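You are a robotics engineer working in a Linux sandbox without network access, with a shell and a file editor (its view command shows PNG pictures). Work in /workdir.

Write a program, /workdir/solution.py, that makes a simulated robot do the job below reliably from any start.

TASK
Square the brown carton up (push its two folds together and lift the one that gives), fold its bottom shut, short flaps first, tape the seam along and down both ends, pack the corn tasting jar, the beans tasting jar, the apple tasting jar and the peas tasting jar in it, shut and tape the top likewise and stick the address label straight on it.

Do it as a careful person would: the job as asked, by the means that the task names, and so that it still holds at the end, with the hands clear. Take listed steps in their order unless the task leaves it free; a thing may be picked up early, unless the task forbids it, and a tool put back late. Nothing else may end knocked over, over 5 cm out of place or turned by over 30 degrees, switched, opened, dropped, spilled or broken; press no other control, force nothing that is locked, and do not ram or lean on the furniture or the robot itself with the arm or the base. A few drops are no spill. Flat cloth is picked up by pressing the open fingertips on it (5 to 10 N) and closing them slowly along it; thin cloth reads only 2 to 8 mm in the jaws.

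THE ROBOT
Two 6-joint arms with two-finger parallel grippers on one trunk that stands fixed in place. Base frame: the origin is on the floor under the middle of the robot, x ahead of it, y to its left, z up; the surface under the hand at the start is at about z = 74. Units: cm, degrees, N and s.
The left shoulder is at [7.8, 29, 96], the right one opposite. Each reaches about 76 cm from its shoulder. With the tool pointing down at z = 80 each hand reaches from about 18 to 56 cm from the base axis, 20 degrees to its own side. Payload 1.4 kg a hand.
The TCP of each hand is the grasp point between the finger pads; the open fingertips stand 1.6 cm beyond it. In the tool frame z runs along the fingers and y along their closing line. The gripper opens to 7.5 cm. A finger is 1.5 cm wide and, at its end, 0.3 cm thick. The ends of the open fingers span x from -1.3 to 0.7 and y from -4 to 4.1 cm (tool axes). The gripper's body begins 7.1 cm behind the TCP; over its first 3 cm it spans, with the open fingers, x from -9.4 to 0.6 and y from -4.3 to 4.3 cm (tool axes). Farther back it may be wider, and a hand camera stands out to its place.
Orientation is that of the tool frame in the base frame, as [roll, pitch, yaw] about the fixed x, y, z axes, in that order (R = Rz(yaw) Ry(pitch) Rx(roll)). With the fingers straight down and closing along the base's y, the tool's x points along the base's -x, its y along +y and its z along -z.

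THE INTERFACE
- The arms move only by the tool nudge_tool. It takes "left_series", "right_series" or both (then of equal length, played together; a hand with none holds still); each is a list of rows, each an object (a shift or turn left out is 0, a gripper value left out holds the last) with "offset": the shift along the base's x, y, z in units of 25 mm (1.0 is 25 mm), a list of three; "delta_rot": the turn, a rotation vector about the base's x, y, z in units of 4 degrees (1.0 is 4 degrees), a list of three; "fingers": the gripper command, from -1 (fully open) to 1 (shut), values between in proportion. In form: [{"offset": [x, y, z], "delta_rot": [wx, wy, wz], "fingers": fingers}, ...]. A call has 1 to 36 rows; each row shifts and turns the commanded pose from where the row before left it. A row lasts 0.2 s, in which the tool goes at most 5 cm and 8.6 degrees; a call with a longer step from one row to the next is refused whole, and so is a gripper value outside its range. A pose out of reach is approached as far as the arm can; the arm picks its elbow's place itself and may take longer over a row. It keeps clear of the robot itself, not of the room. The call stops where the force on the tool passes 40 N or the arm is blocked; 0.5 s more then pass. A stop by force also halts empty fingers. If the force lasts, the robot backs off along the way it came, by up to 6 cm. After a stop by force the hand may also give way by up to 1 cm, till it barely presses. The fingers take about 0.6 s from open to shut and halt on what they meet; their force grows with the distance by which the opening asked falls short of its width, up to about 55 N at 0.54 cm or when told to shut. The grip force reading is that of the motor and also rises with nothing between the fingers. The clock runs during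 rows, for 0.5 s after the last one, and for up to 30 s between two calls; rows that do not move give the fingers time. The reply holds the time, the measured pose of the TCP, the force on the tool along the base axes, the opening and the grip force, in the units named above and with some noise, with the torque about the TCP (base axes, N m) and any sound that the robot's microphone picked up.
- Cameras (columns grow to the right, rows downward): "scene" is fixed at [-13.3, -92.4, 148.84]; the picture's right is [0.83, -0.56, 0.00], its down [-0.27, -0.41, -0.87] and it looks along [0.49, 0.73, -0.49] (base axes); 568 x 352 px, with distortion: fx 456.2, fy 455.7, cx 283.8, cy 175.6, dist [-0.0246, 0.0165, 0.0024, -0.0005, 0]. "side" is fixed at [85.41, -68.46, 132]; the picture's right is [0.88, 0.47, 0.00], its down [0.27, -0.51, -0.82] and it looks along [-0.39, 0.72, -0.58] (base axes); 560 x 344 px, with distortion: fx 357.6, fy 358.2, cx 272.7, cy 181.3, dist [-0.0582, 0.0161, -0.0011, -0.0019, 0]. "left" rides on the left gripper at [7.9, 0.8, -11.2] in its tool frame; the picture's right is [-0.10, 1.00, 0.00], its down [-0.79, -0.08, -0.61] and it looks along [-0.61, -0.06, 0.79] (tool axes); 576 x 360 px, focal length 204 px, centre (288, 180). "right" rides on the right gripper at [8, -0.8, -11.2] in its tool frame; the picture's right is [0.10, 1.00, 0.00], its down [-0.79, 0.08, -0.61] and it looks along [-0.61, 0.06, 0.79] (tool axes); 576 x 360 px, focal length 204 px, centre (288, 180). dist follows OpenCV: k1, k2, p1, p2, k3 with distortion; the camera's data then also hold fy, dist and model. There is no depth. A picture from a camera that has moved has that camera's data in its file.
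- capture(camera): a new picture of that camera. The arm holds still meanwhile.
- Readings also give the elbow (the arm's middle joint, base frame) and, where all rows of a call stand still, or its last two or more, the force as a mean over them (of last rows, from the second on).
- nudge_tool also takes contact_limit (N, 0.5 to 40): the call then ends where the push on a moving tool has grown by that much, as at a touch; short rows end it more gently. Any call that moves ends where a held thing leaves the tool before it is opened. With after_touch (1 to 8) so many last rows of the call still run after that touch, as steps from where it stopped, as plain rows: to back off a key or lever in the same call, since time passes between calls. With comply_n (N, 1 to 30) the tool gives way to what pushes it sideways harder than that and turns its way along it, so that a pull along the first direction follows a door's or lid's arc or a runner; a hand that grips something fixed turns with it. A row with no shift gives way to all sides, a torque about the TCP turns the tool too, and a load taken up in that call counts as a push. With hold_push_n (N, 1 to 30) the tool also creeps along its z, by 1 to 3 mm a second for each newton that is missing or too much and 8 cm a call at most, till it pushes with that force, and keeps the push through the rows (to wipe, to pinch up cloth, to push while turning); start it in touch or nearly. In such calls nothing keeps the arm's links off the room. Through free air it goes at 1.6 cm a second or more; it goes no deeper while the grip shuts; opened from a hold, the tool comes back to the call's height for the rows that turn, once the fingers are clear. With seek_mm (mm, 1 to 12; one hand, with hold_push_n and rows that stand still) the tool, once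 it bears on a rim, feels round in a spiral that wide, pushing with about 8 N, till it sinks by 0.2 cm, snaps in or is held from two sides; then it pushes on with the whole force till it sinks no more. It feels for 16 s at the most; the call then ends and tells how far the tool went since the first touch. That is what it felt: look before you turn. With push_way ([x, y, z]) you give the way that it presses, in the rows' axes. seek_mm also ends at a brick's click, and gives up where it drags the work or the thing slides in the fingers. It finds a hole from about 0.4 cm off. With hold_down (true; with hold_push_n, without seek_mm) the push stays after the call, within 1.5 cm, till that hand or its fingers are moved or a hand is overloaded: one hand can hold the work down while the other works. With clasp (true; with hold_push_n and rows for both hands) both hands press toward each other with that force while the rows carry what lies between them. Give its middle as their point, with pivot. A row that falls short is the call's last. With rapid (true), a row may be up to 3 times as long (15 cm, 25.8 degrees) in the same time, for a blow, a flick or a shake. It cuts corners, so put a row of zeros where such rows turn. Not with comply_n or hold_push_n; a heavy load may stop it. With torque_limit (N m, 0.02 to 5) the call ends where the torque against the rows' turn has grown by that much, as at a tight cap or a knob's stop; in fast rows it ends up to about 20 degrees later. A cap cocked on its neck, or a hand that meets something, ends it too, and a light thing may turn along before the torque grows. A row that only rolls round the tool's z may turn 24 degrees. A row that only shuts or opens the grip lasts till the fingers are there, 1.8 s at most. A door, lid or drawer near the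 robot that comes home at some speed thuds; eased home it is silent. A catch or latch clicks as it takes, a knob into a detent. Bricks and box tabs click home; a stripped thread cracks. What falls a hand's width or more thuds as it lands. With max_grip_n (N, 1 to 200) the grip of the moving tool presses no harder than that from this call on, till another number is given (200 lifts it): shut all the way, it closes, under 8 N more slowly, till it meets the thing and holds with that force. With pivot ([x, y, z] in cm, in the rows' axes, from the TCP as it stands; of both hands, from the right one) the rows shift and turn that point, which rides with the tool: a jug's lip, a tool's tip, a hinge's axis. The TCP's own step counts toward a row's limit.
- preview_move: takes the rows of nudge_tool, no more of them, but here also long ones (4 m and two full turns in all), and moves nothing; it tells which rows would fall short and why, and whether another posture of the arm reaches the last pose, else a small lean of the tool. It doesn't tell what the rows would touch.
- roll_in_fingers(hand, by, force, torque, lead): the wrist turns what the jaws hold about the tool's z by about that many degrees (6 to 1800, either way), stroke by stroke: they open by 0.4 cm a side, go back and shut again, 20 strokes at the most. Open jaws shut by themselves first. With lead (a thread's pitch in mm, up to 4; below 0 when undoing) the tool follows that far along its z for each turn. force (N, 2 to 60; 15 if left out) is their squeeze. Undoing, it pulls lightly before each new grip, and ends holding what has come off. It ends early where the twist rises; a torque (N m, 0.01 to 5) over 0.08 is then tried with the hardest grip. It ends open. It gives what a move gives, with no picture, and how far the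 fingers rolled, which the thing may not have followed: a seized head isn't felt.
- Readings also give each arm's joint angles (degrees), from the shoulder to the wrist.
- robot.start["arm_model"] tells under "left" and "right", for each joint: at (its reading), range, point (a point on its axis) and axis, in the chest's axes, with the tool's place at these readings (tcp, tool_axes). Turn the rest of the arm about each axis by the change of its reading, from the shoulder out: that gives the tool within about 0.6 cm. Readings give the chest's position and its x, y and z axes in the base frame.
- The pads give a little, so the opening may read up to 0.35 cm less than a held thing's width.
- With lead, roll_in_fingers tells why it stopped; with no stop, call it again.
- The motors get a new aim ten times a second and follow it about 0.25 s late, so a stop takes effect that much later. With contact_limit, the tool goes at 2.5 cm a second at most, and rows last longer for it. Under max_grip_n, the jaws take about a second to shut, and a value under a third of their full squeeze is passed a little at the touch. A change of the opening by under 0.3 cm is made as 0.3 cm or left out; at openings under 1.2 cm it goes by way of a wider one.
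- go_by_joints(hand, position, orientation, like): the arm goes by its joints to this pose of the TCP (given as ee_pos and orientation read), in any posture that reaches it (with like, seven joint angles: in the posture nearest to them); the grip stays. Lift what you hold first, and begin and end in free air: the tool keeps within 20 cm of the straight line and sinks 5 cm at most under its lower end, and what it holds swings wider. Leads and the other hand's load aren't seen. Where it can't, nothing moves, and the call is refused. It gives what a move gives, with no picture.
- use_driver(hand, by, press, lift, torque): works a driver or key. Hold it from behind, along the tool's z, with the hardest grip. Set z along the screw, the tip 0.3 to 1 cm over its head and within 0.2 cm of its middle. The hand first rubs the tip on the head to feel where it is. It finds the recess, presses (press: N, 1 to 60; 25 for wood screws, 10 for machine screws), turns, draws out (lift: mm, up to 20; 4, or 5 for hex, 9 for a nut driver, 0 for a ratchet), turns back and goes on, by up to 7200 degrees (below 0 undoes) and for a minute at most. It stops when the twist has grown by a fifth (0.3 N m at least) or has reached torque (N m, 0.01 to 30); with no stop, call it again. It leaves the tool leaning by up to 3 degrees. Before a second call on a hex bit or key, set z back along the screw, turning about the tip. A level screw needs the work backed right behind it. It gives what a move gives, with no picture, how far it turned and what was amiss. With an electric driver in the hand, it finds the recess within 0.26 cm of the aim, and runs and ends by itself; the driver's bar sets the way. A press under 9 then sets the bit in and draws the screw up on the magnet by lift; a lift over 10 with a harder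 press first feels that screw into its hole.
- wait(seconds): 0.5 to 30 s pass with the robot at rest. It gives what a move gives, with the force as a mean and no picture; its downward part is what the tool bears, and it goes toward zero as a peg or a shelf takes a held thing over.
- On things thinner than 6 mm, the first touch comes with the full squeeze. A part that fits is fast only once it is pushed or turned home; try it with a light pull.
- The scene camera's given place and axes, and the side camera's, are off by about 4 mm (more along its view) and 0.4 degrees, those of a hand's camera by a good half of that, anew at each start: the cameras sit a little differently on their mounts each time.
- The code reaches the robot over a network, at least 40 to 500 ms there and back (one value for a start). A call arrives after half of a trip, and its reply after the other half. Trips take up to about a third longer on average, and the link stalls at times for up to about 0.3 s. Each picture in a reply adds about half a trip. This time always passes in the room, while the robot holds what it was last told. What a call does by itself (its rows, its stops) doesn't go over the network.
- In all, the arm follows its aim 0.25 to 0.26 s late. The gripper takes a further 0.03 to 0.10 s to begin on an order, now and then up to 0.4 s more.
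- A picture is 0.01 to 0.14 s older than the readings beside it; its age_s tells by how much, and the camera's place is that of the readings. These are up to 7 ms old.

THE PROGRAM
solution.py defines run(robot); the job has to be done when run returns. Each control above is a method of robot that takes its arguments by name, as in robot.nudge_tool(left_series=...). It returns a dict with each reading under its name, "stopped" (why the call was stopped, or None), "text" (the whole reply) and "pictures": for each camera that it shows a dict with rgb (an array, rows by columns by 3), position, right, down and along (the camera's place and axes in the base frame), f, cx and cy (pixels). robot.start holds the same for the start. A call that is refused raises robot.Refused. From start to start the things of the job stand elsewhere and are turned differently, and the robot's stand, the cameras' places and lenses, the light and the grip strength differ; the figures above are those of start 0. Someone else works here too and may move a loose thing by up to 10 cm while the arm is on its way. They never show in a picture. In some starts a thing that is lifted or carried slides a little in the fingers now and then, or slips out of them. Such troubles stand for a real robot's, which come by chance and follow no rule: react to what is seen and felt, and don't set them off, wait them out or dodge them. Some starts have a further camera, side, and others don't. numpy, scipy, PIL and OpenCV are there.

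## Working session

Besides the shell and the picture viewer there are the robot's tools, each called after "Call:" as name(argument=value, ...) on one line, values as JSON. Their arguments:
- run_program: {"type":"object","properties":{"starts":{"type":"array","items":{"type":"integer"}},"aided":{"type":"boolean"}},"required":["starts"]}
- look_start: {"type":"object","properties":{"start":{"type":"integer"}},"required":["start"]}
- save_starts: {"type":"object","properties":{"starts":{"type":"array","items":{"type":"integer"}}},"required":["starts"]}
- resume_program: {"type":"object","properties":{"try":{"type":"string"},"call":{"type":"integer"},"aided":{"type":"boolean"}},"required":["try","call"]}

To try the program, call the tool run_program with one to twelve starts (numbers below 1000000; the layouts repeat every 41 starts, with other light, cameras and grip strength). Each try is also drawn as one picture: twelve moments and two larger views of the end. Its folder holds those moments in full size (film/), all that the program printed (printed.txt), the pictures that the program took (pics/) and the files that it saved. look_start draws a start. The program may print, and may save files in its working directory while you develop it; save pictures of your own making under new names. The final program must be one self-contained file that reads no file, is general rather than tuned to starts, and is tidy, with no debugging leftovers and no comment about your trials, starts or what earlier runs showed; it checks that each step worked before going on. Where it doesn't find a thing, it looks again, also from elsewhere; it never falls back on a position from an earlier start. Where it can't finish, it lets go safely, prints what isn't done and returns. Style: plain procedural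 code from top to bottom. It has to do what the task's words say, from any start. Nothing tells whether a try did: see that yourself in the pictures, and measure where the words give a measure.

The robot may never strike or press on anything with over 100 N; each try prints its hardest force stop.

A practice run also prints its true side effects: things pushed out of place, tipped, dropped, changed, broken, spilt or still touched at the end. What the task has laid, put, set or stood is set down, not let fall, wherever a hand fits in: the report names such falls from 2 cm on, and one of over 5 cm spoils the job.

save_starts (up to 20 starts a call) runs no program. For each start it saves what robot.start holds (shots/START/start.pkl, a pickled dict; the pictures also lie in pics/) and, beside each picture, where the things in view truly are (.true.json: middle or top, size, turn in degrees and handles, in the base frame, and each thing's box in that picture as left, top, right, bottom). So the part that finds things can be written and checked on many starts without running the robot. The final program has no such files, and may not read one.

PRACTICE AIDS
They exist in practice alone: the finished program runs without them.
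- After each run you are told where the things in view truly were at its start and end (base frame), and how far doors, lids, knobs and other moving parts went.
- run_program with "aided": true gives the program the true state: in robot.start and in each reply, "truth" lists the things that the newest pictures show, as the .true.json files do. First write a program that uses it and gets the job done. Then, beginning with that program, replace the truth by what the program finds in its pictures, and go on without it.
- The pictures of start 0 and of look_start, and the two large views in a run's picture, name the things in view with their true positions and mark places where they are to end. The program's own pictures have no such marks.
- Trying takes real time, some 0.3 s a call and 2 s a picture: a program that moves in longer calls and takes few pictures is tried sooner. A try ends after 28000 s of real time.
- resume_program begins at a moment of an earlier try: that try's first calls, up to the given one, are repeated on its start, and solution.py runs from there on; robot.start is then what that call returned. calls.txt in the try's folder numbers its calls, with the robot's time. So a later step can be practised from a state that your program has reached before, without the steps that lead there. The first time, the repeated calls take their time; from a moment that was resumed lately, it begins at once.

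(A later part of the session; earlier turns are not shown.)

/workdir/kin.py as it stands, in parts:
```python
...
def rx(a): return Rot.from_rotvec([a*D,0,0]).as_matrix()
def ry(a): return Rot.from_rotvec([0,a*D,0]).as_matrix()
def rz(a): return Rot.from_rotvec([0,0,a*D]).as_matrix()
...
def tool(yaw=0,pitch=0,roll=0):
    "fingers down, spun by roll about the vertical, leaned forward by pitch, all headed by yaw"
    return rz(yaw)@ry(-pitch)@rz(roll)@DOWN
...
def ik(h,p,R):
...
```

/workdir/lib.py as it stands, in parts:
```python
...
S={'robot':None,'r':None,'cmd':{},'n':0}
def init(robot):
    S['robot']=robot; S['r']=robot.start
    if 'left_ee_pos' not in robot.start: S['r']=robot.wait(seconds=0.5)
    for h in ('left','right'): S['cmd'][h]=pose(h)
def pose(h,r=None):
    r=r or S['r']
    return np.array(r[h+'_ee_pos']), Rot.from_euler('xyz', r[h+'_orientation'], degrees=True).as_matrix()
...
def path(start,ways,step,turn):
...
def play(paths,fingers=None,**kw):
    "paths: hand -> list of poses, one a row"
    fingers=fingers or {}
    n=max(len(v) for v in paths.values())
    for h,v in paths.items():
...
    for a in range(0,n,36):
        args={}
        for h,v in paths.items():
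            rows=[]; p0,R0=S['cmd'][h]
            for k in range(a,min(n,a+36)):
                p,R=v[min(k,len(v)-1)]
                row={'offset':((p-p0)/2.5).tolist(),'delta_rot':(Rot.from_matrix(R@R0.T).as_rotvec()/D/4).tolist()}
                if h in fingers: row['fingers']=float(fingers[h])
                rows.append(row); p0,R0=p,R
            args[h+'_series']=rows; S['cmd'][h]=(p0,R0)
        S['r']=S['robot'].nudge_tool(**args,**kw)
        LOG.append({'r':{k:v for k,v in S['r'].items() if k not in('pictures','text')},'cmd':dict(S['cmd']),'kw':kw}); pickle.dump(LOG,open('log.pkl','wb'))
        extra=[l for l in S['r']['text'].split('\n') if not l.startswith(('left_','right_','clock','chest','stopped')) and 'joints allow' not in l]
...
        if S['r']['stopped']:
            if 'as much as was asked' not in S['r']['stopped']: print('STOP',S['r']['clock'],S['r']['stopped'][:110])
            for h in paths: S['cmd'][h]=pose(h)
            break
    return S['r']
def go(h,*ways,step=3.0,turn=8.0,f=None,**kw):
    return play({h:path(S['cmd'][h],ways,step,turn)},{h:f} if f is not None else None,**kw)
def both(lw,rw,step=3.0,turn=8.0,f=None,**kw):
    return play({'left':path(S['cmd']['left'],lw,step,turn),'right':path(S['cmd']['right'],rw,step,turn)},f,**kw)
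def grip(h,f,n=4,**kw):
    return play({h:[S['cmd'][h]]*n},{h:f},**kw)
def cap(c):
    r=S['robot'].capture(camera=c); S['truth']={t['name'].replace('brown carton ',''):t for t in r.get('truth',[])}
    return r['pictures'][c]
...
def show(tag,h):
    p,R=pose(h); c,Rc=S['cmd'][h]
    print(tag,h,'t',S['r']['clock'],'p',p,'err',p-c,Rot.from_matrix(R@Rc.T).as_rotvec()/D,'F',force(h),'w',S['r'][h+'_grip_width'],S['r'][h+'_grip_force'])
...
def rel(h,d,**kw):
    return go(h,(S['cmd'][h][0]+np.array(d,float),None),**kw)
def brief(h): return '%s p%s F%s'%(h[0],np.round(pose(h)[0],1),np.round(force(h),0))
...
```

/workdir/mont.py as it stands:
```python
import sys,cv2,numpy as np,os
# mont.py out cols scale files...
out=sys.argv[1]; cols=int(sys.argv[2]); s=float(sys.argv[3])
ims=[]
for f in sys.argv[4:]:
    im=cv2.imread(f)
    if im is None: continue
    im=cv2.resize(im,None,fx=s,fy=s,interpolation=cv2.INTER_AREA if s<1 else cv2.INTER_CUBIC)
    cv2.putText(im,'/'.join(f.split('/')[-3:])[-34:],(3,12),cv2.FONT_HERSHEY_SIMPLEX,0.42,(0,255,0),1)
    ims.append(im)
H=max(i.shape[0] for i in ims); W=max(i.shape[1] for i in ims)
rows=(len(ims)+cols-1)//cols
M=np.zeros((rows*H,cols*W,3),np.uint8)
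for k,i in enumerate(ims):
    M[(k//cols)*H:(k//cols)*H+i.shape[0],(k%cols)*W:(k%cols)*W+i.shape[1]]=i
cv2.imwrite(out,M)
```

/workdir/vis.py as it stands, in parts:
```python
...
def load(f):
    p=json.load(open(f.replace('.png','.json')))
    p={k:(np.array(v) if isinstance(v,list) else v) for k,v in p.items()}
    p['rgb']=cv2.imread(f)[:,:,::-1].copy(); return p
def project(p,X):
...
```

Call:
resume_program(try="015_start13", call=26, aided=true)

```text
start 13: the program ran to its end; ended at 63 s after 17 calls; force stops 0; side effects: none; picture: runs/016_start13/film.png
truly, at the start (base frame, cm): brown carton middle [32.4, 1.0, 74.2], turned -92.0 degrees; corn tasting jar middle [22.3, 36.4, 77.9], turned -96.0 degrees; brown carton inside top [28.4, 1.1, 81.1], turned -92.0 degrees; beans tasting jar middle [21.3, 27.4, 77.9], turned -96.0 degrees; apple tasting jar middle [30.9, 35.4, 77.9], turned -96.0 degrees; peas tasting jar middle [29.9, 26.5, 77.9], turned -96.0 degrees; address label middle [45.7, 21.6, 81.5], turned -101.0 degrees; brown carton left bottom flap middle [24.9, 4.0, 74.8], turned to 0.0 degrees (shut 90.0, open 0.0); brown carton left wall middle [32.5, 3.7, 74.8], turned to 2.0 degrees (shut 90.0, open 0.0); brown carton front bottom flap middle [24.4, 1.3, 74.2], turned to 0.0 degrees (shut 90.0, open 0.0); brown carton left top flap middle [40.1, 3.4, 74.8], turned to 0.0 degrees (shut 90.0, open 0.0); brown carton back bottom flap middle [23.9, -12.2, 75.0], turned to 0.0 degrees (shut 90.0, open 0.0); brown carton back wall middle [31.9, -12.5, 75.0], turned to 178.0 degrees (shut 90.0, open 0.0); brown carton front top flap middle [40.4, 0.7, 74.2], turned to 0.0 degrees (shut 90.0, open 0.0); tasting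 jar board middle [26.1, 31.4, 74.4], turned -96.0 degrees; brown carton back top flap middle [39.9, -12.8, 75.0], turned to 0.0 degrees (shut 90.0, open 0.0)
truly, at the end (base frame, cm): brown carton middle [34.6, -7.5, 74.2], turned -93.0 degrees; corn tasting jar middle [22.3, 36.4, 77.9], turned -96.0 degrees; brown carton inside top [30.6, -7.3, 81.1], turned -93.0 degrees; beans tasting jar middle [21.3, 27.4, 77.9], turned -96.0 degrees; apple tasting jar middle [30.9, 35.4, 77.9], turned -96.0 degrees; peas tasting jar middle [29.9, 26.5, 77.9], turned -96.0 degrees; address label middle [45.7, 21.6, 81.5], turned -101.0 degrees; brown carton left bottom flap middle [27.4, 1.0, 81.0], turned to 0.0 degrees (shut 90.0, open 0.0); brown carton left wall middle [35.0, 0.6, 81.0], turned to 76.3 degrees (shut 90.0, open 0.0); red tape gun middle [40.4, -43.9, 76.9], turned -4.0 degrees; brown carton right bottom flap middle [26.4, -18.4, 80.9], turned to -0.0 degrees (shut 90.0, open 0.0); brown carton left top flap middle [42.6, 0.1, 81.0], turned to 1.3 degrees (shut 90.0, open 0.0); tasting jar board middle [26.1, 31.4, 74.4], turned -96.0 degrees; label feeder middle [49.0, 21.0, 77.7], turned -101.0 degrees; brown carton right wall middle [34.0, -18.8, 80.9], turned to 76.3 degrees (shut 90.0, open 0.0); brown carton back bottom flap middle [26.4, -10.3, 87.7], turned to 0.0 degrees (shut 90.0, open 0.0)
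truly, parts that move: brown carton left bottom flap turns from 90 (shut) to 0 (open) degrees: 0 at the start, 0 to 0 on the way, 0 at the end; brown carton left wall turns from 90 (shut) to 0 (open) degrees: 2 at the start, 2 to 135 on the way, 76.3 at the end; brown carton front bottom flap turns from 90 (shut) to 0 (open) degrees: 0 at the start, 0 to 0 on the way, 0 at the end; brown carton left top flap turns from 90 (shut) to 0 (open) degrees: 0 at the start, 0 to 3.3 on the way, 1.3 at the end; brown carton back bottom flap turns from 90 (shut) to 0 (open) degrees: 0 at the start, 0 to 0 on the way, 0 at the end; brown carton back wall turns from 90 (shut) to 0 (open) degrees: 178 at the start, 45 to 178 on the way, 103.7 at the end; brown carton front top flap turns from 90 (shut) to 0 (open) degrees: 0 at the start, 0 to 0 on the way, 0 at the end; brown carton back top flap turns from 90 (shut) to 0 (open) degrees: 0 at the start, -0.5 to 0 on the way, -0.5 at the end
{'name': 'red tape gun', 'centre': [40.4, -43.9, 76.9], 'size': [30.7, 12.5, 5.8], 'yaw': -4.0, 'tilt': 0, 'foot_top_z': [74.0, 79.8], 'handles': [[31.0, -45.1, 76.9]]}
  NOTE 48.4 ['right hand out of reach, approached as far as the arm can: row 2 (row 2: joint 4 at its end (1 is at the shoulder); short by 2.1 cm and 0.0 degrees)']
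  NOTE 49.4 ['right hand out of reach, approached as far as the arm can: row 1 (row 1: joint 4 at its end (1 is at the shoulder); short by 2.5 cm and 0.0 degrees)']
free right t 53.9 p [ 18.52 -44.18  87.1 ] err [-12.48   0.92   0.2 ] [-0.1   0.01  0.1 ] F [0.4 0.  0.7] w 7.5 0.1
[-0.01, 0.01, -0.01]
grip right t 58.3 p [ 18.38 -44.1   77.05] err [-12.62   1.     0.15] [ 0.19 -0.21  0.2 ] F [-1.2 -0.3 -0.1] w 0.0 44.5
lift right t 62.1 p [ 18.51 -44.05  88.84] err [-12.49   1.05  -0.06] [ 0.19 -0.21  0.1 ] F [-0.1  0.  -1.1] w 0.0 44.5
[0.01, -0.03, 0.04]
{'name': 'red tape gun', 'centre': [40.4, -43.9, 76.9], 'size': [30.7, 12.5, 5.8], 'yaw': -4.0, 'tilt': 0, 'foot_top_z': [74.0, 79.8], 'handles': [[31.0, -45.1, 76.9]]}
```

```bash
cd /workdir; python3 - <<'E'
s=open('lib.py').read()
s=s.replace("""    n=max(len(v) for v in paths.values())
""","""    n=max(len(v) for v in paths.values())
    for h,v in paths.items():
        m=[ik(h,p,R)[1] for p,R in v]
        if min(m)<-0.5:
            k=int(np.argmin(m)); raise RuntimeError('reach %s row %d/%d %s q %s'%(h,k,len(v),v[k][0],ik(h,*v[k])[0]))
""")
s=s.replace("if extra: print('  NOTE',S['r']['clock'],extra)","if extra: print('  NOTE',S['r']['clock'],str(extra)[:200])")
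open('lib.py','w').write(s)
E
cat > solution.py <<'E'
import sys; sys.path.insert(0,'/workdir')
from lib import *
def run(robot):
    init(robot)
    both([(pose('left')[0]+np.array([0,3,12]),None),([30,18,100],tool())],[(pose('right')[0]+8*Z,None),([36,-38,96],tool())],f={'left':-1,'right':-1})
    h=np.array([31.0,-45.1,76.9]); yaw=-4; g1=rz(yaw)[:,0]; c=np.array([40.4,-43.9,76.9])
    go('right',(c+g1*20+Z*14,tool(yaw,25))); cap('right')
    go('right',(h+Z*10,tool(yaw)))
    S['r']=robot.wait(seconds=1); show('free','right'); print(S['r']['right_wrist_torque'])
    go('right',(h,None),step=1.5); grip('right',1,6); show('grip','right')
    rel('right',Z*12,step=1.5); S['r']=robot.wait(seconds=1); show('lift','right'); print(S['r']['right_wrist_torque'])
    cap('right'); print(S['truth'].get('red tape gun')); cap('side'); cap('scene')
    # show the nose to the left camera
    go('right',(h+Z*20,None),([30,-28,100],tool(60)))
    for p,R in [([52,-8,108],tool(-20,0)),([48,0,103],tool(-90,20)),([50,-8,100],tool(-90,45)),([45,-6,98],tool(-110,70))]:
        try: go('left',(p,R)); cap('left'); print(S['truth'].get('red tape gun'),pose('right'))
        except RuntimeError as e: print(e)
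E
python3 - <<'E'
from kin import *
for p,R in [([52,-8,108],tool(-20,0)),([48,0,103],tool(-90,20)),([50,-8,100],tool(-90,45)),([45,-6,98],tool(-110,70))]: print(ik('left',p,R))
print(ik('right',[60.4,-45,91],tool(-4,25)))
E
```

```text
(None, np.float64(-100.72061139439553))
(None, np.float64(-26.504302492716917))
(None, np.float64(-11.213716509405515))
(array([ 27.41436159,  48.28726363,  52.65212018,  59.53886218,
        21.27719945, -69.16912352]), np.float64(19.27719945347981))
(None, np.float64(-2.214629551872264))
```

```bash
cd /workdir; cat > solution.py <<'E'
import sys; sys.path.insert(0,'/workdir')
from lib import *
def run(robot):
    init(robot)
    both([(pose('left')[0]+np.array([0,3,12]),None),([30,22,100],tool())],[(pose('right')[0]+8*Z,None),([36,-38,96],tool())],f={'left':-1,'right':-1})
    h=np.array([31.0,-45.1,76.9]); yaw=-4; g1=rz(yaw)[:,0]; c=np.array([40.4,-43.9,76.9])
    go('right',(c+g1*18+Z*13,tool(yaw,25))); cap('right')
    go('right',(h+Z*10,tool(yaw)))
    S['r']=robot.wait(seconds=1); show('free','right'); print(S['r']['right_wrist_torque'])
    go('right',(h,None),step=1.5); grip('right',1,6); show('grip','right')
    rel('right',Z*12,step=1.5); S['r']=robot.wait(seconds=1); show('lift','right'); print(S['r']['right_wrist_torque'])
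    cap('right'); print(S['truth'].get('red tape gun')); cap('side'); cap('scene')
    go('left',([41,16,104],tool(0)))
    go('right',(h+Z*20,None),([30,-8,97],tool(85)))
    for p,R in [([30,-8,97],tool(85)),([30,-6,99],ry(40)@tool(85)),([30,-6,99],ry(-40)@tool(85)),([30,-6,99],ry(-70)@tool(85))]:
        try: go('right',(p,R)); cap('left'); print(S['truth'].get('red tape gun'),brief('right'))
        except RuntimeError as e: print(e)
E
```

```text
(no output)
```

Call:
resume_program(try="015_start13", call=26, aided=true)

```text
start 13: the program crashed; ended at 61 s after 12 calls; force stops 0; side effects: gift gun is still touched; picture: runs/017_start13/film.png
truly, at the start (base frame, cm): brown carton middle [32.4, 1.0, 74.2], turned -92.0 degrees; corn tasting jar middle [22.3, 36.4, 77.9], turned -96.0 degrees; brown carton inside top [28.4, 1.1, 81.1], turned -92.0 degrees; beans tasting jar middle [21.3, 27.4, 77.9], turned -96.0 degrees; apple tasting jar middle [30.9, 35.4, 77.9], turned -96.0 degrees; peas tasting jar middle [29.9, 26.5, 77.9], turned -96.0 degrees; address label middle [45.7, 21.6, 81.5], turned -101.0 degrees; brown carton left bottom flap middle [24.9, 4.0, 74.8], turned to 0.0 degrees (shut 90.0, open 0.0); brown carton left wall middle [32.5, 3.7, 74.8], turned to 2.0 degrees (shut 90.0, open 0.0); brown carton front bottom flap middle [24.4, 1.3, 74.2], turned to 0.0 degrees (shut 90.0, open 0.0); brown carton left top flap middle [40.1, 3.4, 74.8], turned to 0.0 degrees (shut 90.0, open 0.0); brown carton back bottom flap middle [23.9, -12.2, 75.0], turned to 0.0 degrees (shut 90.0, open 0.0); brown carton back wall middle [31.9, -12.5, 75.0], turned to 178.0 degrees (shut 90.0, open 0.0); brown carton front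 top flap middle [40.4, 0.7, 74.2], turned to 0.0 degrees (shut 90.0, open 0.0); tasting jar board middle [26.1, 31.4, 74.4], turned -96.0 degrees; brown carton back top flap middle [39.9, -12.8, 75.0], turned to 0.0 degrees (shut 90.0, open 0.0)
truly, at the end (base frame, cm): brown carton middle [34.6, -8.1, 74.2], turned -93.0 degrees; corn tasting jar middle [22.3, 36.4, 77.9], turned -96.0 degrees; beans tasting jar middle [21.3, 27.4, 77.9], turned -96.0 degrees; apple tasting jar middle [30.9, 35.4, 77.9], turned -96.0 degrees; peas tasting jar middle [29.9, 26.5, 77.9], turned -96.0 degrees; address label middle [45.7, 21.6, 81.5], turned -101.0 degrees; red tape gun middle [39.7, -43.7, 88.4], turned -5.0 degrees; brown carton right wall middle [33.9, -19.4, 80.9], turned to 76.6 degrees (shut 90.0, open 0.0); brown carton right bottom flap middle [26.3, -18.9, 80.9], turned to -0.0 degrees (shut 90.0, open 0.0); tasting jar board middle [26.1, 31.4, 74.4], turned -96.0 degrees; brown carton right top flap middle [41.6, -19.8, 80.9], turned to -0.0 degrees (shut 90.0, open 0.0); brown carton left bottom flap middle [27.4, 0.4, 81.0], turned to 0.0 degrees (shut 90.0, open 0.0); label feeder middle [49.0, 21.0, 77.7], turned -101.0 degrees; brown carton left wall middle [35.0, 0.0, 81.0], turned to 76.6 degrees (shut 90.0, open 0.0); green hose plug middle [56.2, -55.4, 75.6], turned 20.0 degrees; brown carton left top flap middle [42.6, -0.5, 81.0], turned to 1.3 degrees (shut 90.0, open 0.0)
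truly, parts that move: brown carton left bottom flap turns from 90 (shut) to 0 (open) degrees: 0 at the start, 0 to 0 on the way, 0 at the end; brown carton left wall turns from 90 (shut) to 0 (open) degrees: 2 at the start, 2 to 80.1 on the way, 76.6 at the end; brown carton front bottom flap turns from 90 (shut) to 0 (open) degrees: 0 at the start, 0 to 0 on the way, 0 at the end; brown carton left top flap turns from 90 (shut) to 0 (open) degrees: 0 at the start, 0 to 1.3 on the way, 1.3 at the end; brown carton back bottom flap turns from 90 (shut) to 0 (open) degrees: 0 at the start, 0 to 0 on the way, 0 at the end; brown carton back wall turns from 90 (shut) to 0 (open) degrees: 178 at the start, 99.9 to 178 on the way, 103.4 at the end; brown carton front top flap turns from 90 (shut) to 0 (open) degrees: 0 at the start, 0 to 0 on the way, 0 at the end; brown carton back top flap turns from 90 (shut) to 0 (open) degrees: 0 at the start, -0.5 to 0 on the way, -0.5 at the end
free right t 52.4 p [ 31.02 -44.92  86.91] err [0.02 0.18 0.01] [ 0.3  -0.02 -0.1 ] F [ 1.4 -0.9  0.1] w 7.5 0.0
[-0.02, -0.03, 0.0]
grip right t 56.6 p [ 30.95 -45.06  76.99] err [-0.05  0.04  0.09] [ 0.19 -0.21  0.1 ] F [-0.2 -0.3  0.1] w 2.19 58.3
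lift right t 60.4 p [ 30.37 -44.92  88.89] err [-0.63  0.18 -0.01] [ 0.58  1.16 -0.11] F [ 0.3 -0.6 -3.8] w 2.19 57.9
[-0.02, 0.45, 0.01]
{'name': 'red tape gun', 'centre': [39.7, -43.7, 88.4], 'size': [30.7, 12.5, 5.8], 'yaw': -5.0, 'tilt': 2, 'foot_top_z': [85.0, 91.9], 'handles': [[30.3, -44.6, 88.7]]}
Traceback (most recent call last):
  File "solution.py", line 13, in run
    go('left',([41,16,104],tool(0)))
    ~~^^^^^^^^^^^^^^^^^^^^^^^^^^^^^^
  File "/workdir/lib.py", line 51, in go
    return play({h:path(S['cmd'][h],ways,step,turn)},{h:f} if f is not None else None,**kw)
  File "/workdir/lib.py", line 30, in play
    k=int(np.argmin(m)); raise RuntimeError('reach %s row %d/%d %s q %s'%(h,k,len(v),v[k][0],ik(h,*v[k])[0]))
                         ^^^^^^^^^^^^^^^^^^^^^^^^^^^^^^^^^^^^^^^^^^^^^^^^^^^^^^^^^^^^^^^^^^^^^^^^^^^^^^^^^^^^
RuntimeError: reach left row 4/5 [ 41.  16. 104.] q [ 19.56  43.24  30.02 106.74  90.    19.56]
```

```bash
cd /workdir; tail -4 runs/017*/calls.txt; ls runs/017*/pics; python3 mont.py tmp/a.png 2 1.5 runs/017*/pics/*right.png runs/017*/pics/*side.png  runs/017*/pics/*scene.png
```

```text
35 60.4 s wait
36 60.5 s capture
37 60.6 s capture
38 60.8 s capture
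034_scene.json
034_scene.png
038_right.json
038_right.png
047_right.json
047_right.png
048_side.json
048_side.png
049_scene.json
049_scene.png
```

View /workdir/tmp/a.png

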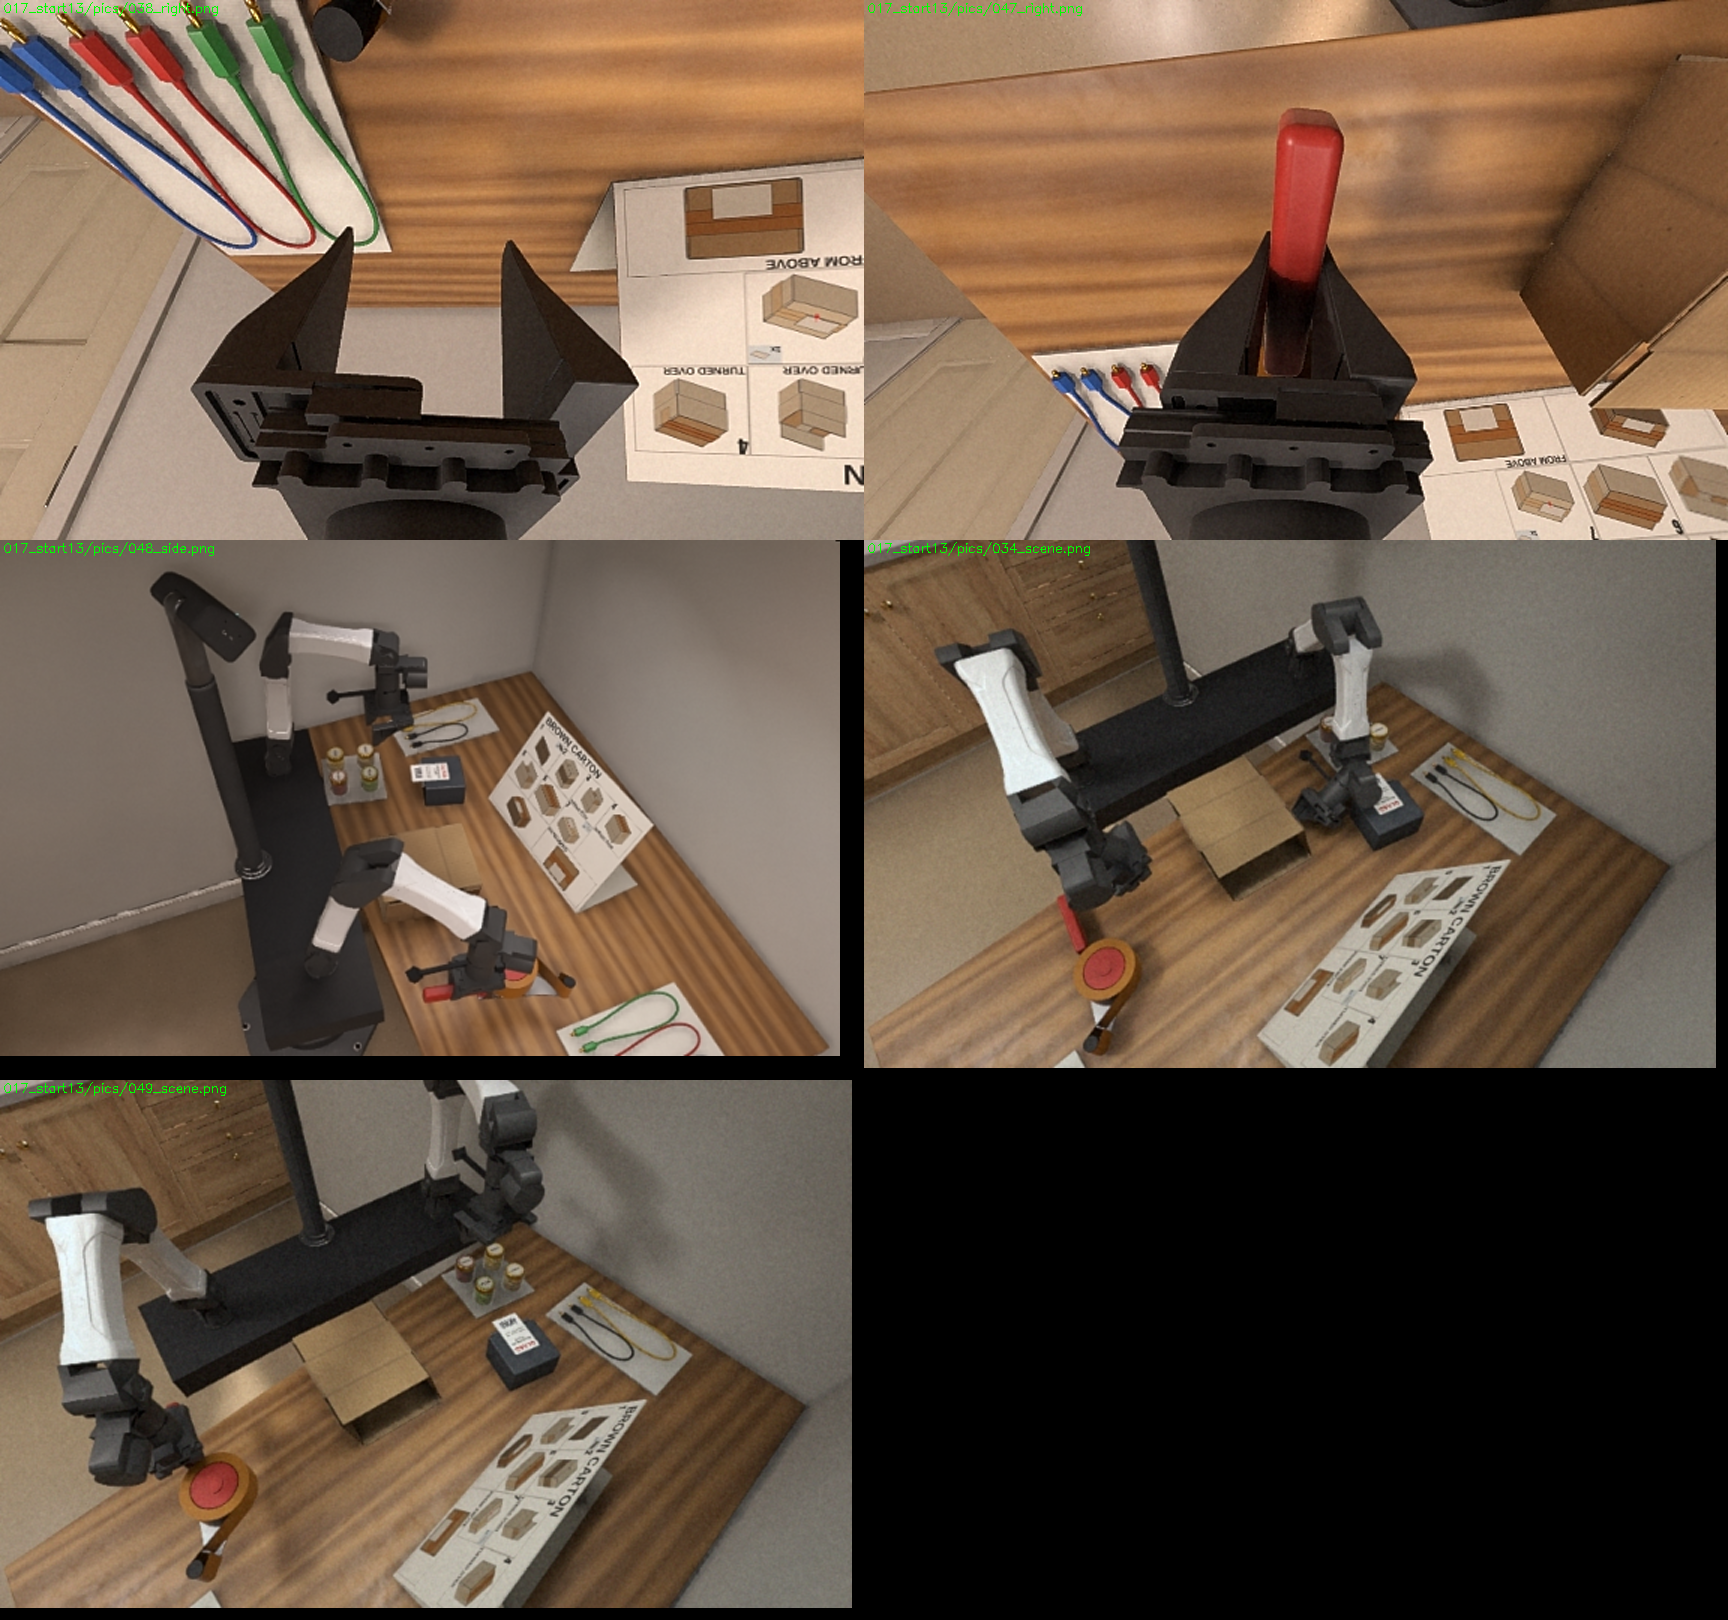

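```bash
cd /workdir; cat > solution.py <<'E'
import sys; sys.path.insert(0,'/workdir')
from lib import *
def run(robot):
    init(robot)
    go('left',([43,14,101],tool(0,15)))
    go('right',([31,-45,95],None),([30,-8,95],tool(85)))
    for p,R in [([32,-8,97],tool(85)),([32,-8,99],ry(40)@tool(85)),([32,-8,97],ry(-40)@tool(85)),([32,-8,99],ry(-70)@tool(85)),([32,-8,97],rx(25)@tool(85))]:
        try: go('right',(p,R)); cap('left'); print(S['truth'].get('red tape gun'),brief('right'))
        except RuntimeError as e: print(e)
E
```

```text
(no output)
```

Call:
resume_program(try="017_start13", call=35, aided=true)

```text
start 13: the program ran to its end; ended at 73 s after 10 calls; force stops 0; side effects: gift gun is still touched; picture: runs/018_start13/film.png
truly, at the start (base frame, cm): brown carton middle [32.4, 1.0, 74.2], turned -92.0 degrees; corn tasting jar middle [22.3, 36.4, 77.9], turned -96.0 degrees; brown carton inside top [28.4, 1.1, 81.1], turned -92.0 degrees; beans tasting jar middle [21.3, 27.4, 77.9], turned -96.0 degrees; apple tasting jar middle [30.9, 35.4, 77.9], turned -96.0 degrees; peas tasting jar middle [29.9, 26.5, 77.9], turned -96.0 degrees; address label middle [45.7, 21.6, 81.5], turned -101.0 degrees; brown carton left bottom flap middle [24.9, 4.0, 74.8], turned to 0.0 degrees (shut 90.0, open 0.0); brown carton left wall middle [32.5, 3.7, 74.8], turned to 2.0 degrees (shut 90.0, open 0.0); brown carton front bottom flap middle [24.4, 1.3, 74.2], turned to 0.0 degrees (shut 90.0, open 0.0); brown carton left top flap middle [40.1, 3.4, 74.8], turned to 0.0 degrees (shut 90.0, open 0.0); brown carton back bottom flap middle [23.9, -12.2, 75.0], turned to 0.0 degrees (shut 90.0, open 0.0); brown carton back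 wall middle [31.9, -12.5, 75.0], turned to 178.0 degrees (shut 90.0, open 0.0); brown carton front top flap middle [40.4, 0.7, 74.2], turned to 0.0 degrees (shut 90.0, open 0.0); tasting jar board middle [26.1, 31.4, 74.4], turned -96.0 degrees; brown carton back top flap middle [39.9, -12.8, 75.0], turned to 0.0 degrees (shut 90.0, open 0.0)
truly, at the end (base frame, cm): corn tasting jar middle [22.3, 36.4, 77.9], turned -96.0 degrees; beans tasting jar middle [21.3, 27.4, 77.9], turned -96.0 degrees; apple tasting jar middle [30.9, 35.4, 77.9], turned -96.0 degrees; peas tasting jar middle [29.9, 26.5, 77.9], turned -96.0 degrees; address label middle [45.7, 21.6, 81.5], turned -101.0 degrees; brown carton back wall middle [34.4, -11.2, 87.7], turned to 103.4 degrees (shut 90.0, open 0.0); brown carton back bottom flap middle [26.4, -10.8, 87.7], turned to 0.0 degrees (shut 90.0, open 0.0); red tape gun middle [31.5, -0.7, 99.9], turned 83.0 degrees; brown carton back top flap middle [42.4, -11.7, 87.7], turned to -0.5 degrees (shut 90.0, open 0.0); brown carton left wall middle [35.0, 0.0, 81.0], turned to 76.6 degrees (shut 90.0, open 0.0); brown carton right wall middle [33.9, -19.4, 80.9], turned to 76.6 degrees (shut 90.0, open 0.0); brown carton right bottom flap middle [26.3, -18.9, 80.9], turned to -0.0 degrees (shut 90.0, open 0.0); brown carton left top flap middle [42.6, -0.5, 81.0], turned to 1.3 degrees (shut 90.0, open 0.0); brown carton right top flap middle [41.6, -19.8, 80.9], turned to -0.0 degrees (shut 90.0, open 0.0); brown carton front bottom flap middle [26.6, -7.7, 74.2], turned to 0.0 degrees (shut 90.0, open 0.0); brown carton front top flap middle [42.6, -8.6, 74.2], turned to -0.0 degrees (shut 90.0, open 0.0)
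truly, parts that move: brown carton left bottom flap turns from 90 (shut) to 0 (open) degrees: 0 at the start, 0 to 0 on the way, 0 at the end; brown carton left wall turns from 90 (shut) to 0 (open) degrees: 2 at the start, 2 to 80.1 on the way, 76.6 at the end; brown carton front bottom flap turns from 90 (shut) to 0 (open) degrees: 0 at the start, 0 to 0 on the way, 0 at the end; brown carton left top flap turns from 90 (shut) to 0 (open) degrees: 0 at the start, 0 to 1.3 on the way, 1.3 at the end; brown carton back bottom flap turns from 90 (shut) to 0 (open) degrees: 0 at the start, 0 to 0 on the way, 0 at the end; brown carton back wall turns from 90 (shut) to 0 (open) degrees: 178 at the start, 99.9 to 178 on the way, 103.4 at the end; brown carton front top flap turns from 90 (shut) to 0 (open) degrees: 0 at the start, 0 to 0 on the way, -0 at the end; brown carton back top flap turns from 90 (shut) to 0 (open) degrees: 0 at the start, -0.5 to 0 on the way, -0.5 at the end
{'name': 'red tape gun', 'centre': [31.6, 0.5, 96.5], 'size': [30.7, 12.5, 5.8], 'yaw': 84.0, 'tilt': 2, 'foot_top_z': [93.1, 100.0], 'handles': [[32.3, -8.9, 96.8]]} r p[32.4 -8.5 97. ] F[-2. -2. -5.]
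reach right row 3/5 [32.  -8.  98.6] q [ 36.91  53.03  34.05 119.47  71.44 -52.5 ]
{'name': 'red tape gun', 'centre': [31.0, 0.1, 95.0], 'size': [30.7, 12.5, 5.8], 'yaw': 87.0, 'tilt': 39, 'foot_top_z': [88.8, 101.2], 'handles': [[32.0, -9.3, 96.1]]} r p[32.  -8.7 96.6] F[ 2.  2. -4.]
{'name': 'red tape gun', 'centre': [31.7, 0.5, 96.1], 'size': [30.7, 12.5, 5.8], 'yaw': 91.0, 'tilt': 69, 'foot_top_z': [89.1, 103.1], 'handles': [[32.5, -8.9, 97.8]]} r p[32.3 -8.4 98.3] F[ 0.  1. -4.]
{'name': 'red tape gun', 'centre': [31.5, -0.7, 99.9], 'size': [30.7, 12.5, 5.8], 'yaw': 83.0, 'tilt': 22, 'foot_top_z': [91.3, 108.5], 'handles': [[32.1, -9.5, 96.4]]} r p[32.3 -9.  96.8] F[-2. -2. -5.]
```

```bash
cd /workdir; python3 mont.py tmp/a.png 2 1.5 $(ls runs/018*/pics/*left.png | tail -5)
```

```text
(no output)
```

View /workdir/tmp/a.png

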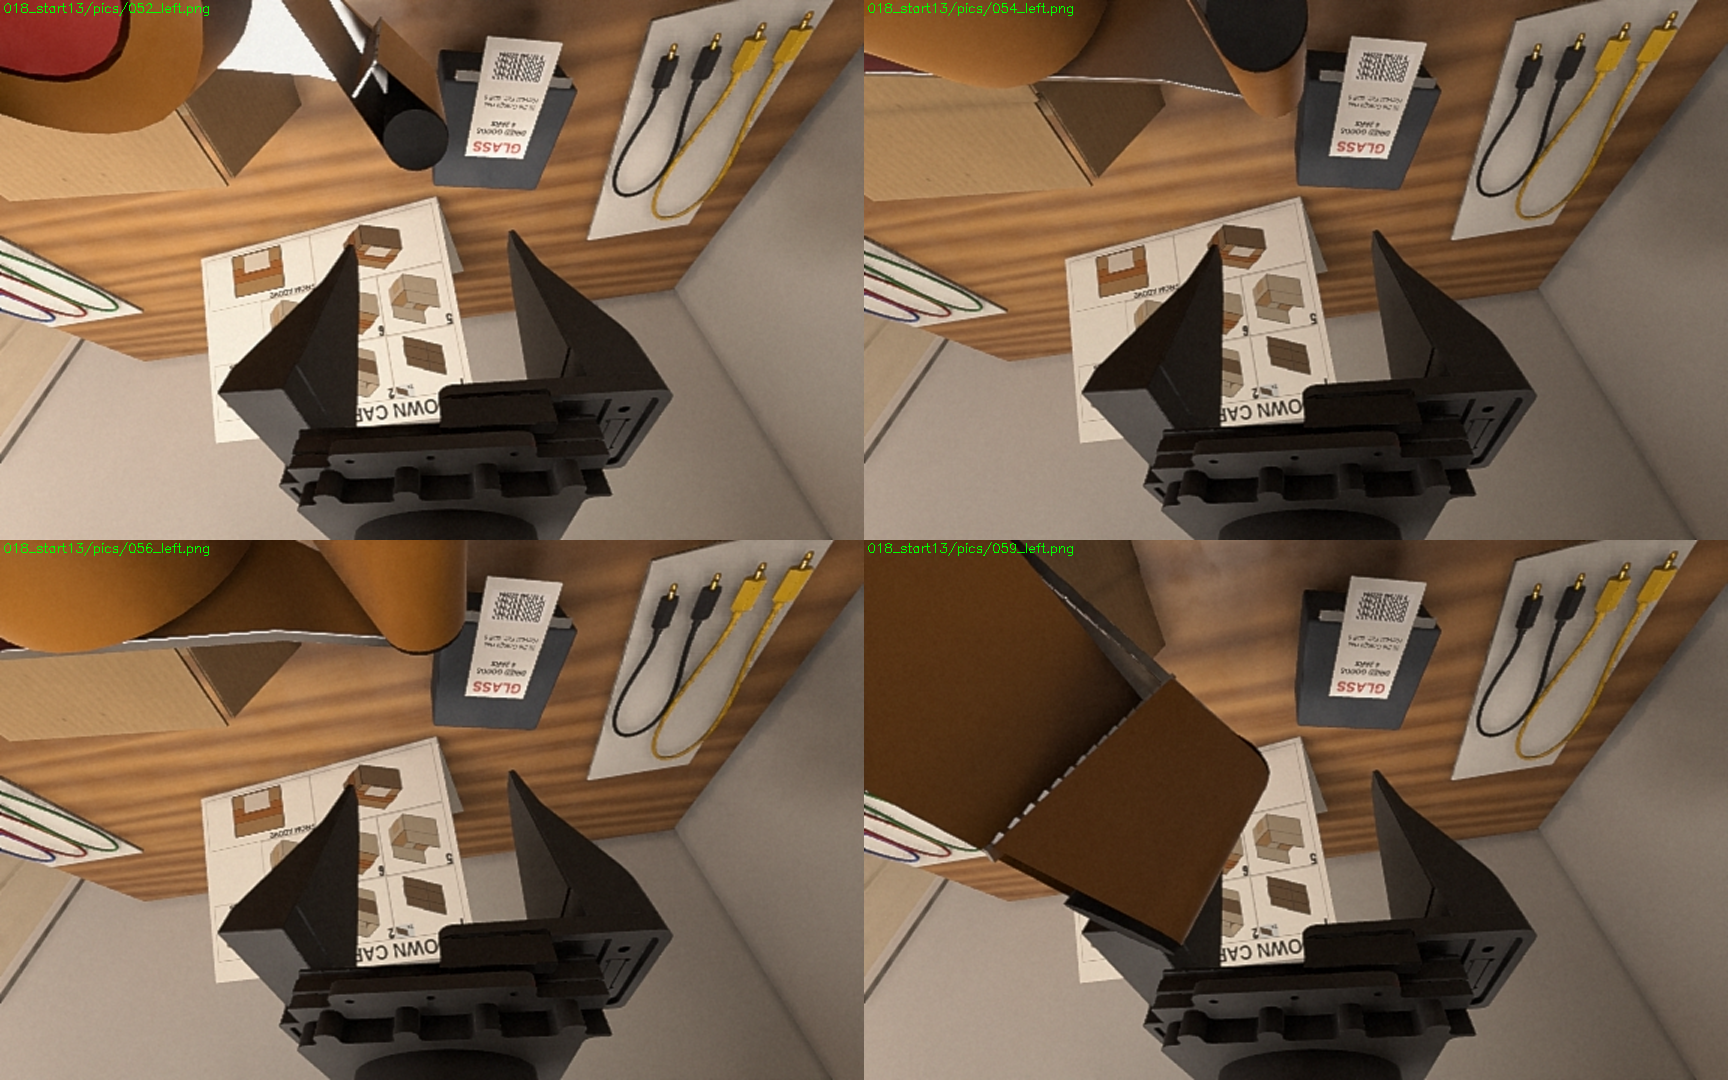

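```bash
cd /workdir; cat > solution.py <<'E'
import sys; sys.path.insert(0,'/workdir')
from lib import *
def run(robot):
    init(robot)
    go('right',([36,-38,96],tool()),f=-1)
    for p,R in [([50,-44,88],tool(-4,0)),([54,-45,86],tool(-4,10)),([46,-38,88],tool(70,-10)),([46,-52,88],tool(-80,-10)),([44,-44,94],tool(-4,-15))]:
        try: go('right',(p,R)); cap('right'); print(brief('right'))
        except RuntimeError as e: print(e)
E
```

```text
(no output)
```

Call:
resume_program(try="017_start13", call=28)

```text
start 13: the program ran to its end; ended at 56 s after 7 calls; force stops 0; side effects: none; picture: runs/019_start13/film.png
truly, at the start (base frame, cm): brown carton middle [32.4, 1.0, 74.2], turned -92.0 degrees; corn tasting jar middle [22.3, 36.4, 77.9], turned -96.0 degrees; brown carton inside top [28.4, 1.1, 81.1], turned -92.0 degrees; beans tasting jar middle [21.3, 27.4, 77.9], turned -96.0 degrees; apple tasting jar middle [30.9, 35.4, 77.9], turned -96.0 degrees; peas tasting jar middle [29.9, 26.5, 77.9], turned -96.0 degrees; address label middle [45.7, 21.6, 81.5], turned -101.0 degrees; brown carton left bottom flap middle [24.9, 4.0, 74.8], turned to 0.0 degrees (shut 90.0, open 0.0); brown carton left wall middle [32.5, 3.7, 74.8], turned to 2.0 degrees (shut 90.0, open 0.0); brown carton front bottom flap middle [24.4, 1.3, 74.2], turned to 0.0 degrees (shut 90.0, open 0.0); brown carton left top flap middle [40.1, 3.4, 74.8], turned to 0.0 degrees (shut 90.0, open 0.0); brown carton back bottom flap middle [23.9, -12.2, 75.0], turned to 0.0 degrees (shut 90.0, open 0.0); brown carton back wall middle [31.9, -12.5, 75.0], turned to 178.0 degrees (shut 90.0, open 0.0); brown carton front top flap middle [40.4, 0.7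, 74.2], turned to 0.0 degrees (shut 90.0, open 0.0); tasting jar board middle [26.1, 31.4, 74.4], turned -96.0 degrees; brown carton back top flap middle [39.9, -12.8, 75.0], turned to 0.0 degrees (shut 90.0, open 0.0)
truly, at the end (base frame, cm): brown carton middle [34.6, -8.1, 74.2], turned -93.0 degrees; corn tasting jar middle [22.3, 36.4, 77.9], turned -96.0 degrees; beans tasting jar middle [21.3, 27.4, 77.9], turned -96.0 degrees; apple tasting jar middle [30.9, 35.4, 77.9], turned -96.0 degrees; peas tasting jar middle [29.9, 26.5, 77.9], turned -96.0 degrees; address label middle [45.7, 21.6, 81.5], turned -101.0 degrees; red tape gun middle [40.4, -43.9, 76.9], turned -4.0 degrees; brown carton right top flap middle [41.6, -19.8, 80.9], turned to -0.0 degrees (shut 90.0, open 0.0); brown carton right wall middle [33.9, -19.4, 80.9], turned to 76.6 degrees (shut 90.0, open 0.0); green hose plug middle [56.2, -55.4, 75.6], turned 20.0 degrees; brown carton back top flap middle [42.4, -11.7, 87.7], turned to -0.5 degrees (shut 90.0, open 0.0); green hose plug middle [56.6, -59.1, 75.6], turned -4.0 degrees; tasting jar board middle [26.1, 31.4, 74.4], turned -96.0 degrees; brown carton right bottom flap middle [26.3, -18.9, 80.9], turned to -0.0 degrees (shut 90.0, open 0.0); brown carton back wall middle [34.4, -11.2, 87.7], turned to 103.4 degrees (shut 90.0, open 0.0); brown carton left bottom flap middle [27.4, 0.4, 81.0], turned to 0.0 degrees (shut 90.0, open 0.0)
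truly, parts that move: brown carton left bottom flap turns from 90 (shut) to 0 (open) degrees: 0 at the start, 0 to 0 on the way, 0 at the end; brown carton left wall turns from 90 (shut) to 0 (open) degrees: 2 at the start, 2 to 80.1 on the way, 76.6 at the end; brown carton front bottom flap turns from 90 (shut) to 0 (open) degrees: 0 at the start, 0 to 0 on the way, 0 at the end; brown carton left top flap turns from 90 (shut) to 0 (open) degrees: 0 at the start, 0 to 1.3 on the way, 1.3 at the end; brown carton back bottom flap turns from 90 (shut) to 0 (open) degrees: 0 at the start, 0 to 0 on the way, 0 at the end; brown carton back wall turns from 90 (shut) to 0 (open) degrees: 178 at the start, 99.9 to 178 on the way, 103.4 at the end; brown carton front top flap turns from 90 (shut) to 0 (open) degrees: 0 at the start, 0 to 0 on the way, 0 at the end; brown carton back top flap turns from 90 (shut) to 0 (open) degrees: 0 at the start, -0.5 to 0 on the way, -0.5 at the end
r p[ 50.  -43.9  88.1] F[-4.  1. -1.]
r p[ 53.9 -45.   86.1] F[ 2. -1.  0.]
r p[ 45.9 -37.9  88. ] F[ 3. -0. -0.]
reach right row 9/19 [ 46.   -45.37  88.  ] q [-19.28  68.12  24.06  97.67  91.79 -10.18]
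reach right row 7/10 [ 44.4 -42.8  92.8] q [-13.72  62.04  26.34 104.68  95.32 -23.97]
```

```bash
cd /workdir; python3 mont.py tmp/a.png 2 1.5 $(ls runs/019*/pics/*right.png | tail -5)
```

```text
(no output)
```

View /workdir/tmp/a.png

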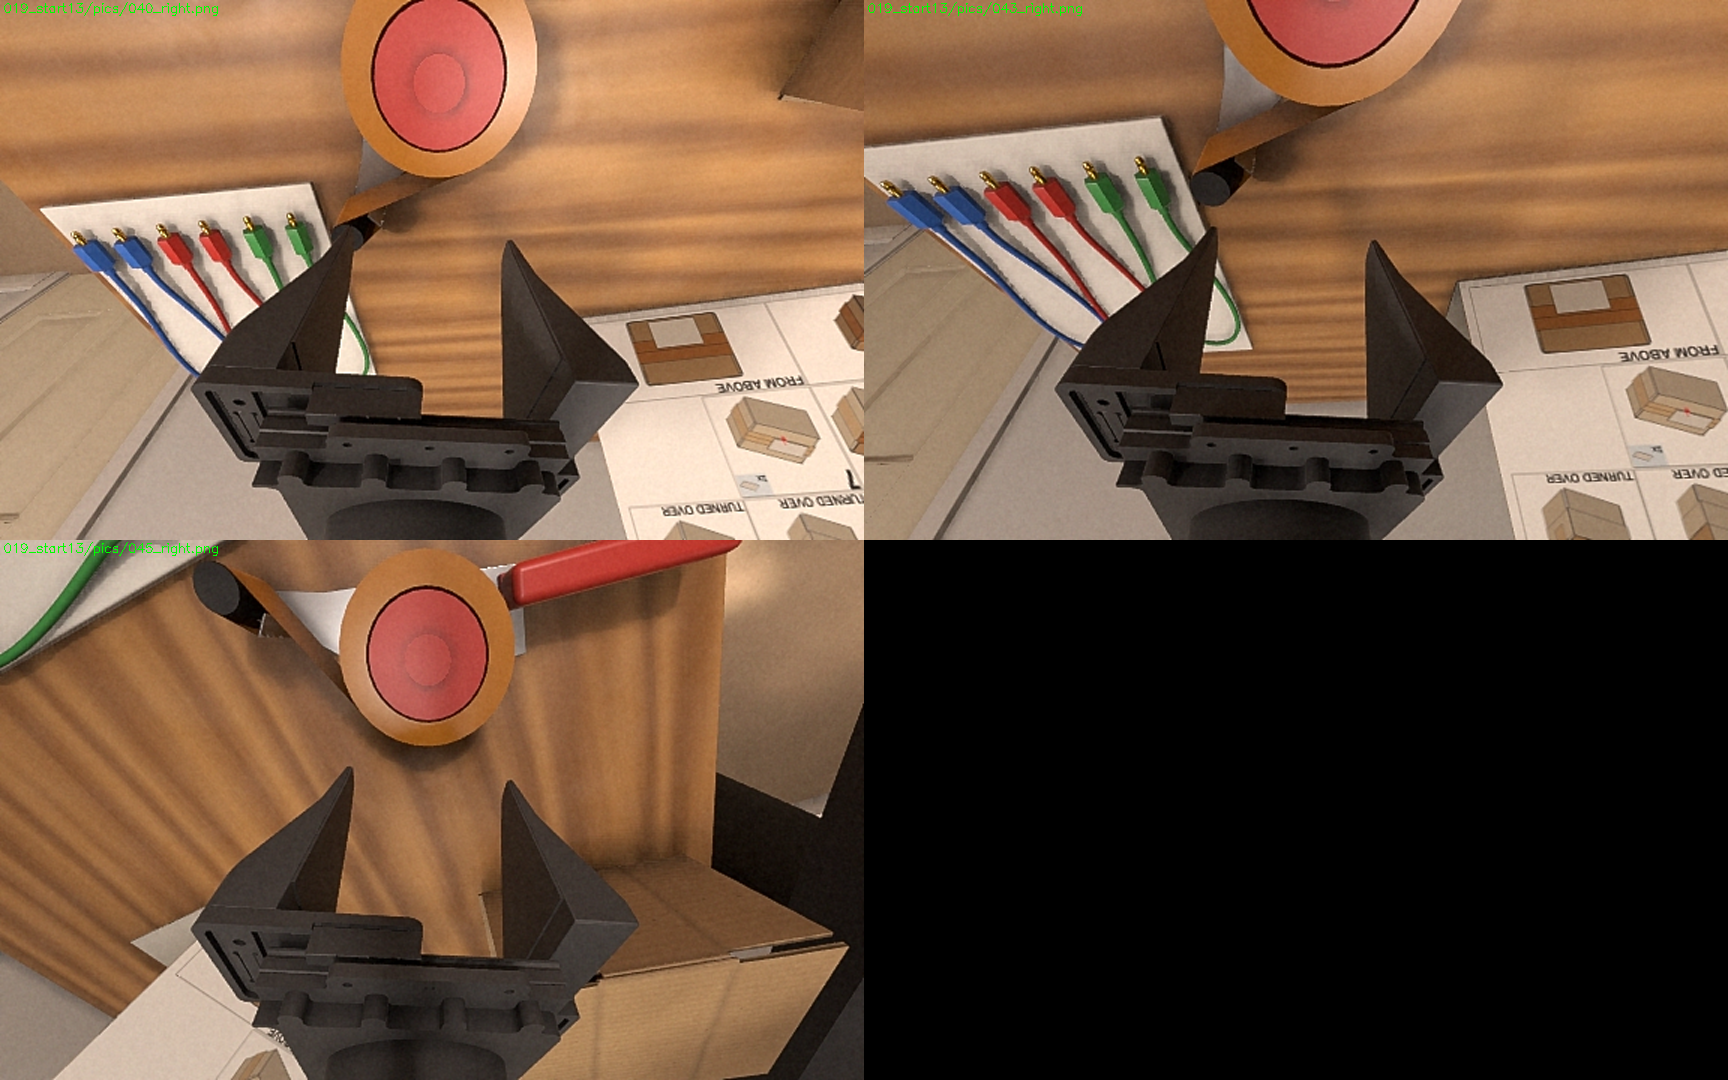

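```bash
cd /workdir; cat > tmp/g.py <<'E'
import sys; sys.path.insert(0,'/workdir')
from vis import *; from kin import *
import glob
out=[]
c=np.array([40.4,-43.9,0]); A=rz(-4); s=28
for f,z in [('045',79.5),('045',74.4),('040',79.5),('043',79.5)]:
    p=load(glob.glob('runs/019*/pics/%s_right.png'%f)[0])
    us=np.arange(-16,17,1/s); vs=np.arange(8,-8,-1/s)
    X=c+us[None,:,None]*A[:,0]+vs[:,None,None]*A[:,1]+np.array([0,0,z])
    u=project(p,X).astype(np.float32); im=cv2.remap(p['rgb'],u[...,0],u[...,1],cv2.INTER_CUBIC)[:,:,::-1].copy()
    for a in range(-16,17,2):
        for b in range(-8,9,2): cv2.circle(im,(int((a+16)*s),int((8-b)*s)),3 if a==0 or b==0 else 2,(0,255,0) if a%10 else (255,255,0),-1)
    out.append(im)
cv2.imwrite('tmp/a.png',np.vstack([np.hstack(out[:2]),np.hstack(out[2:])]))
E
python3 tmp/g.py
```

```text
(no output)
```

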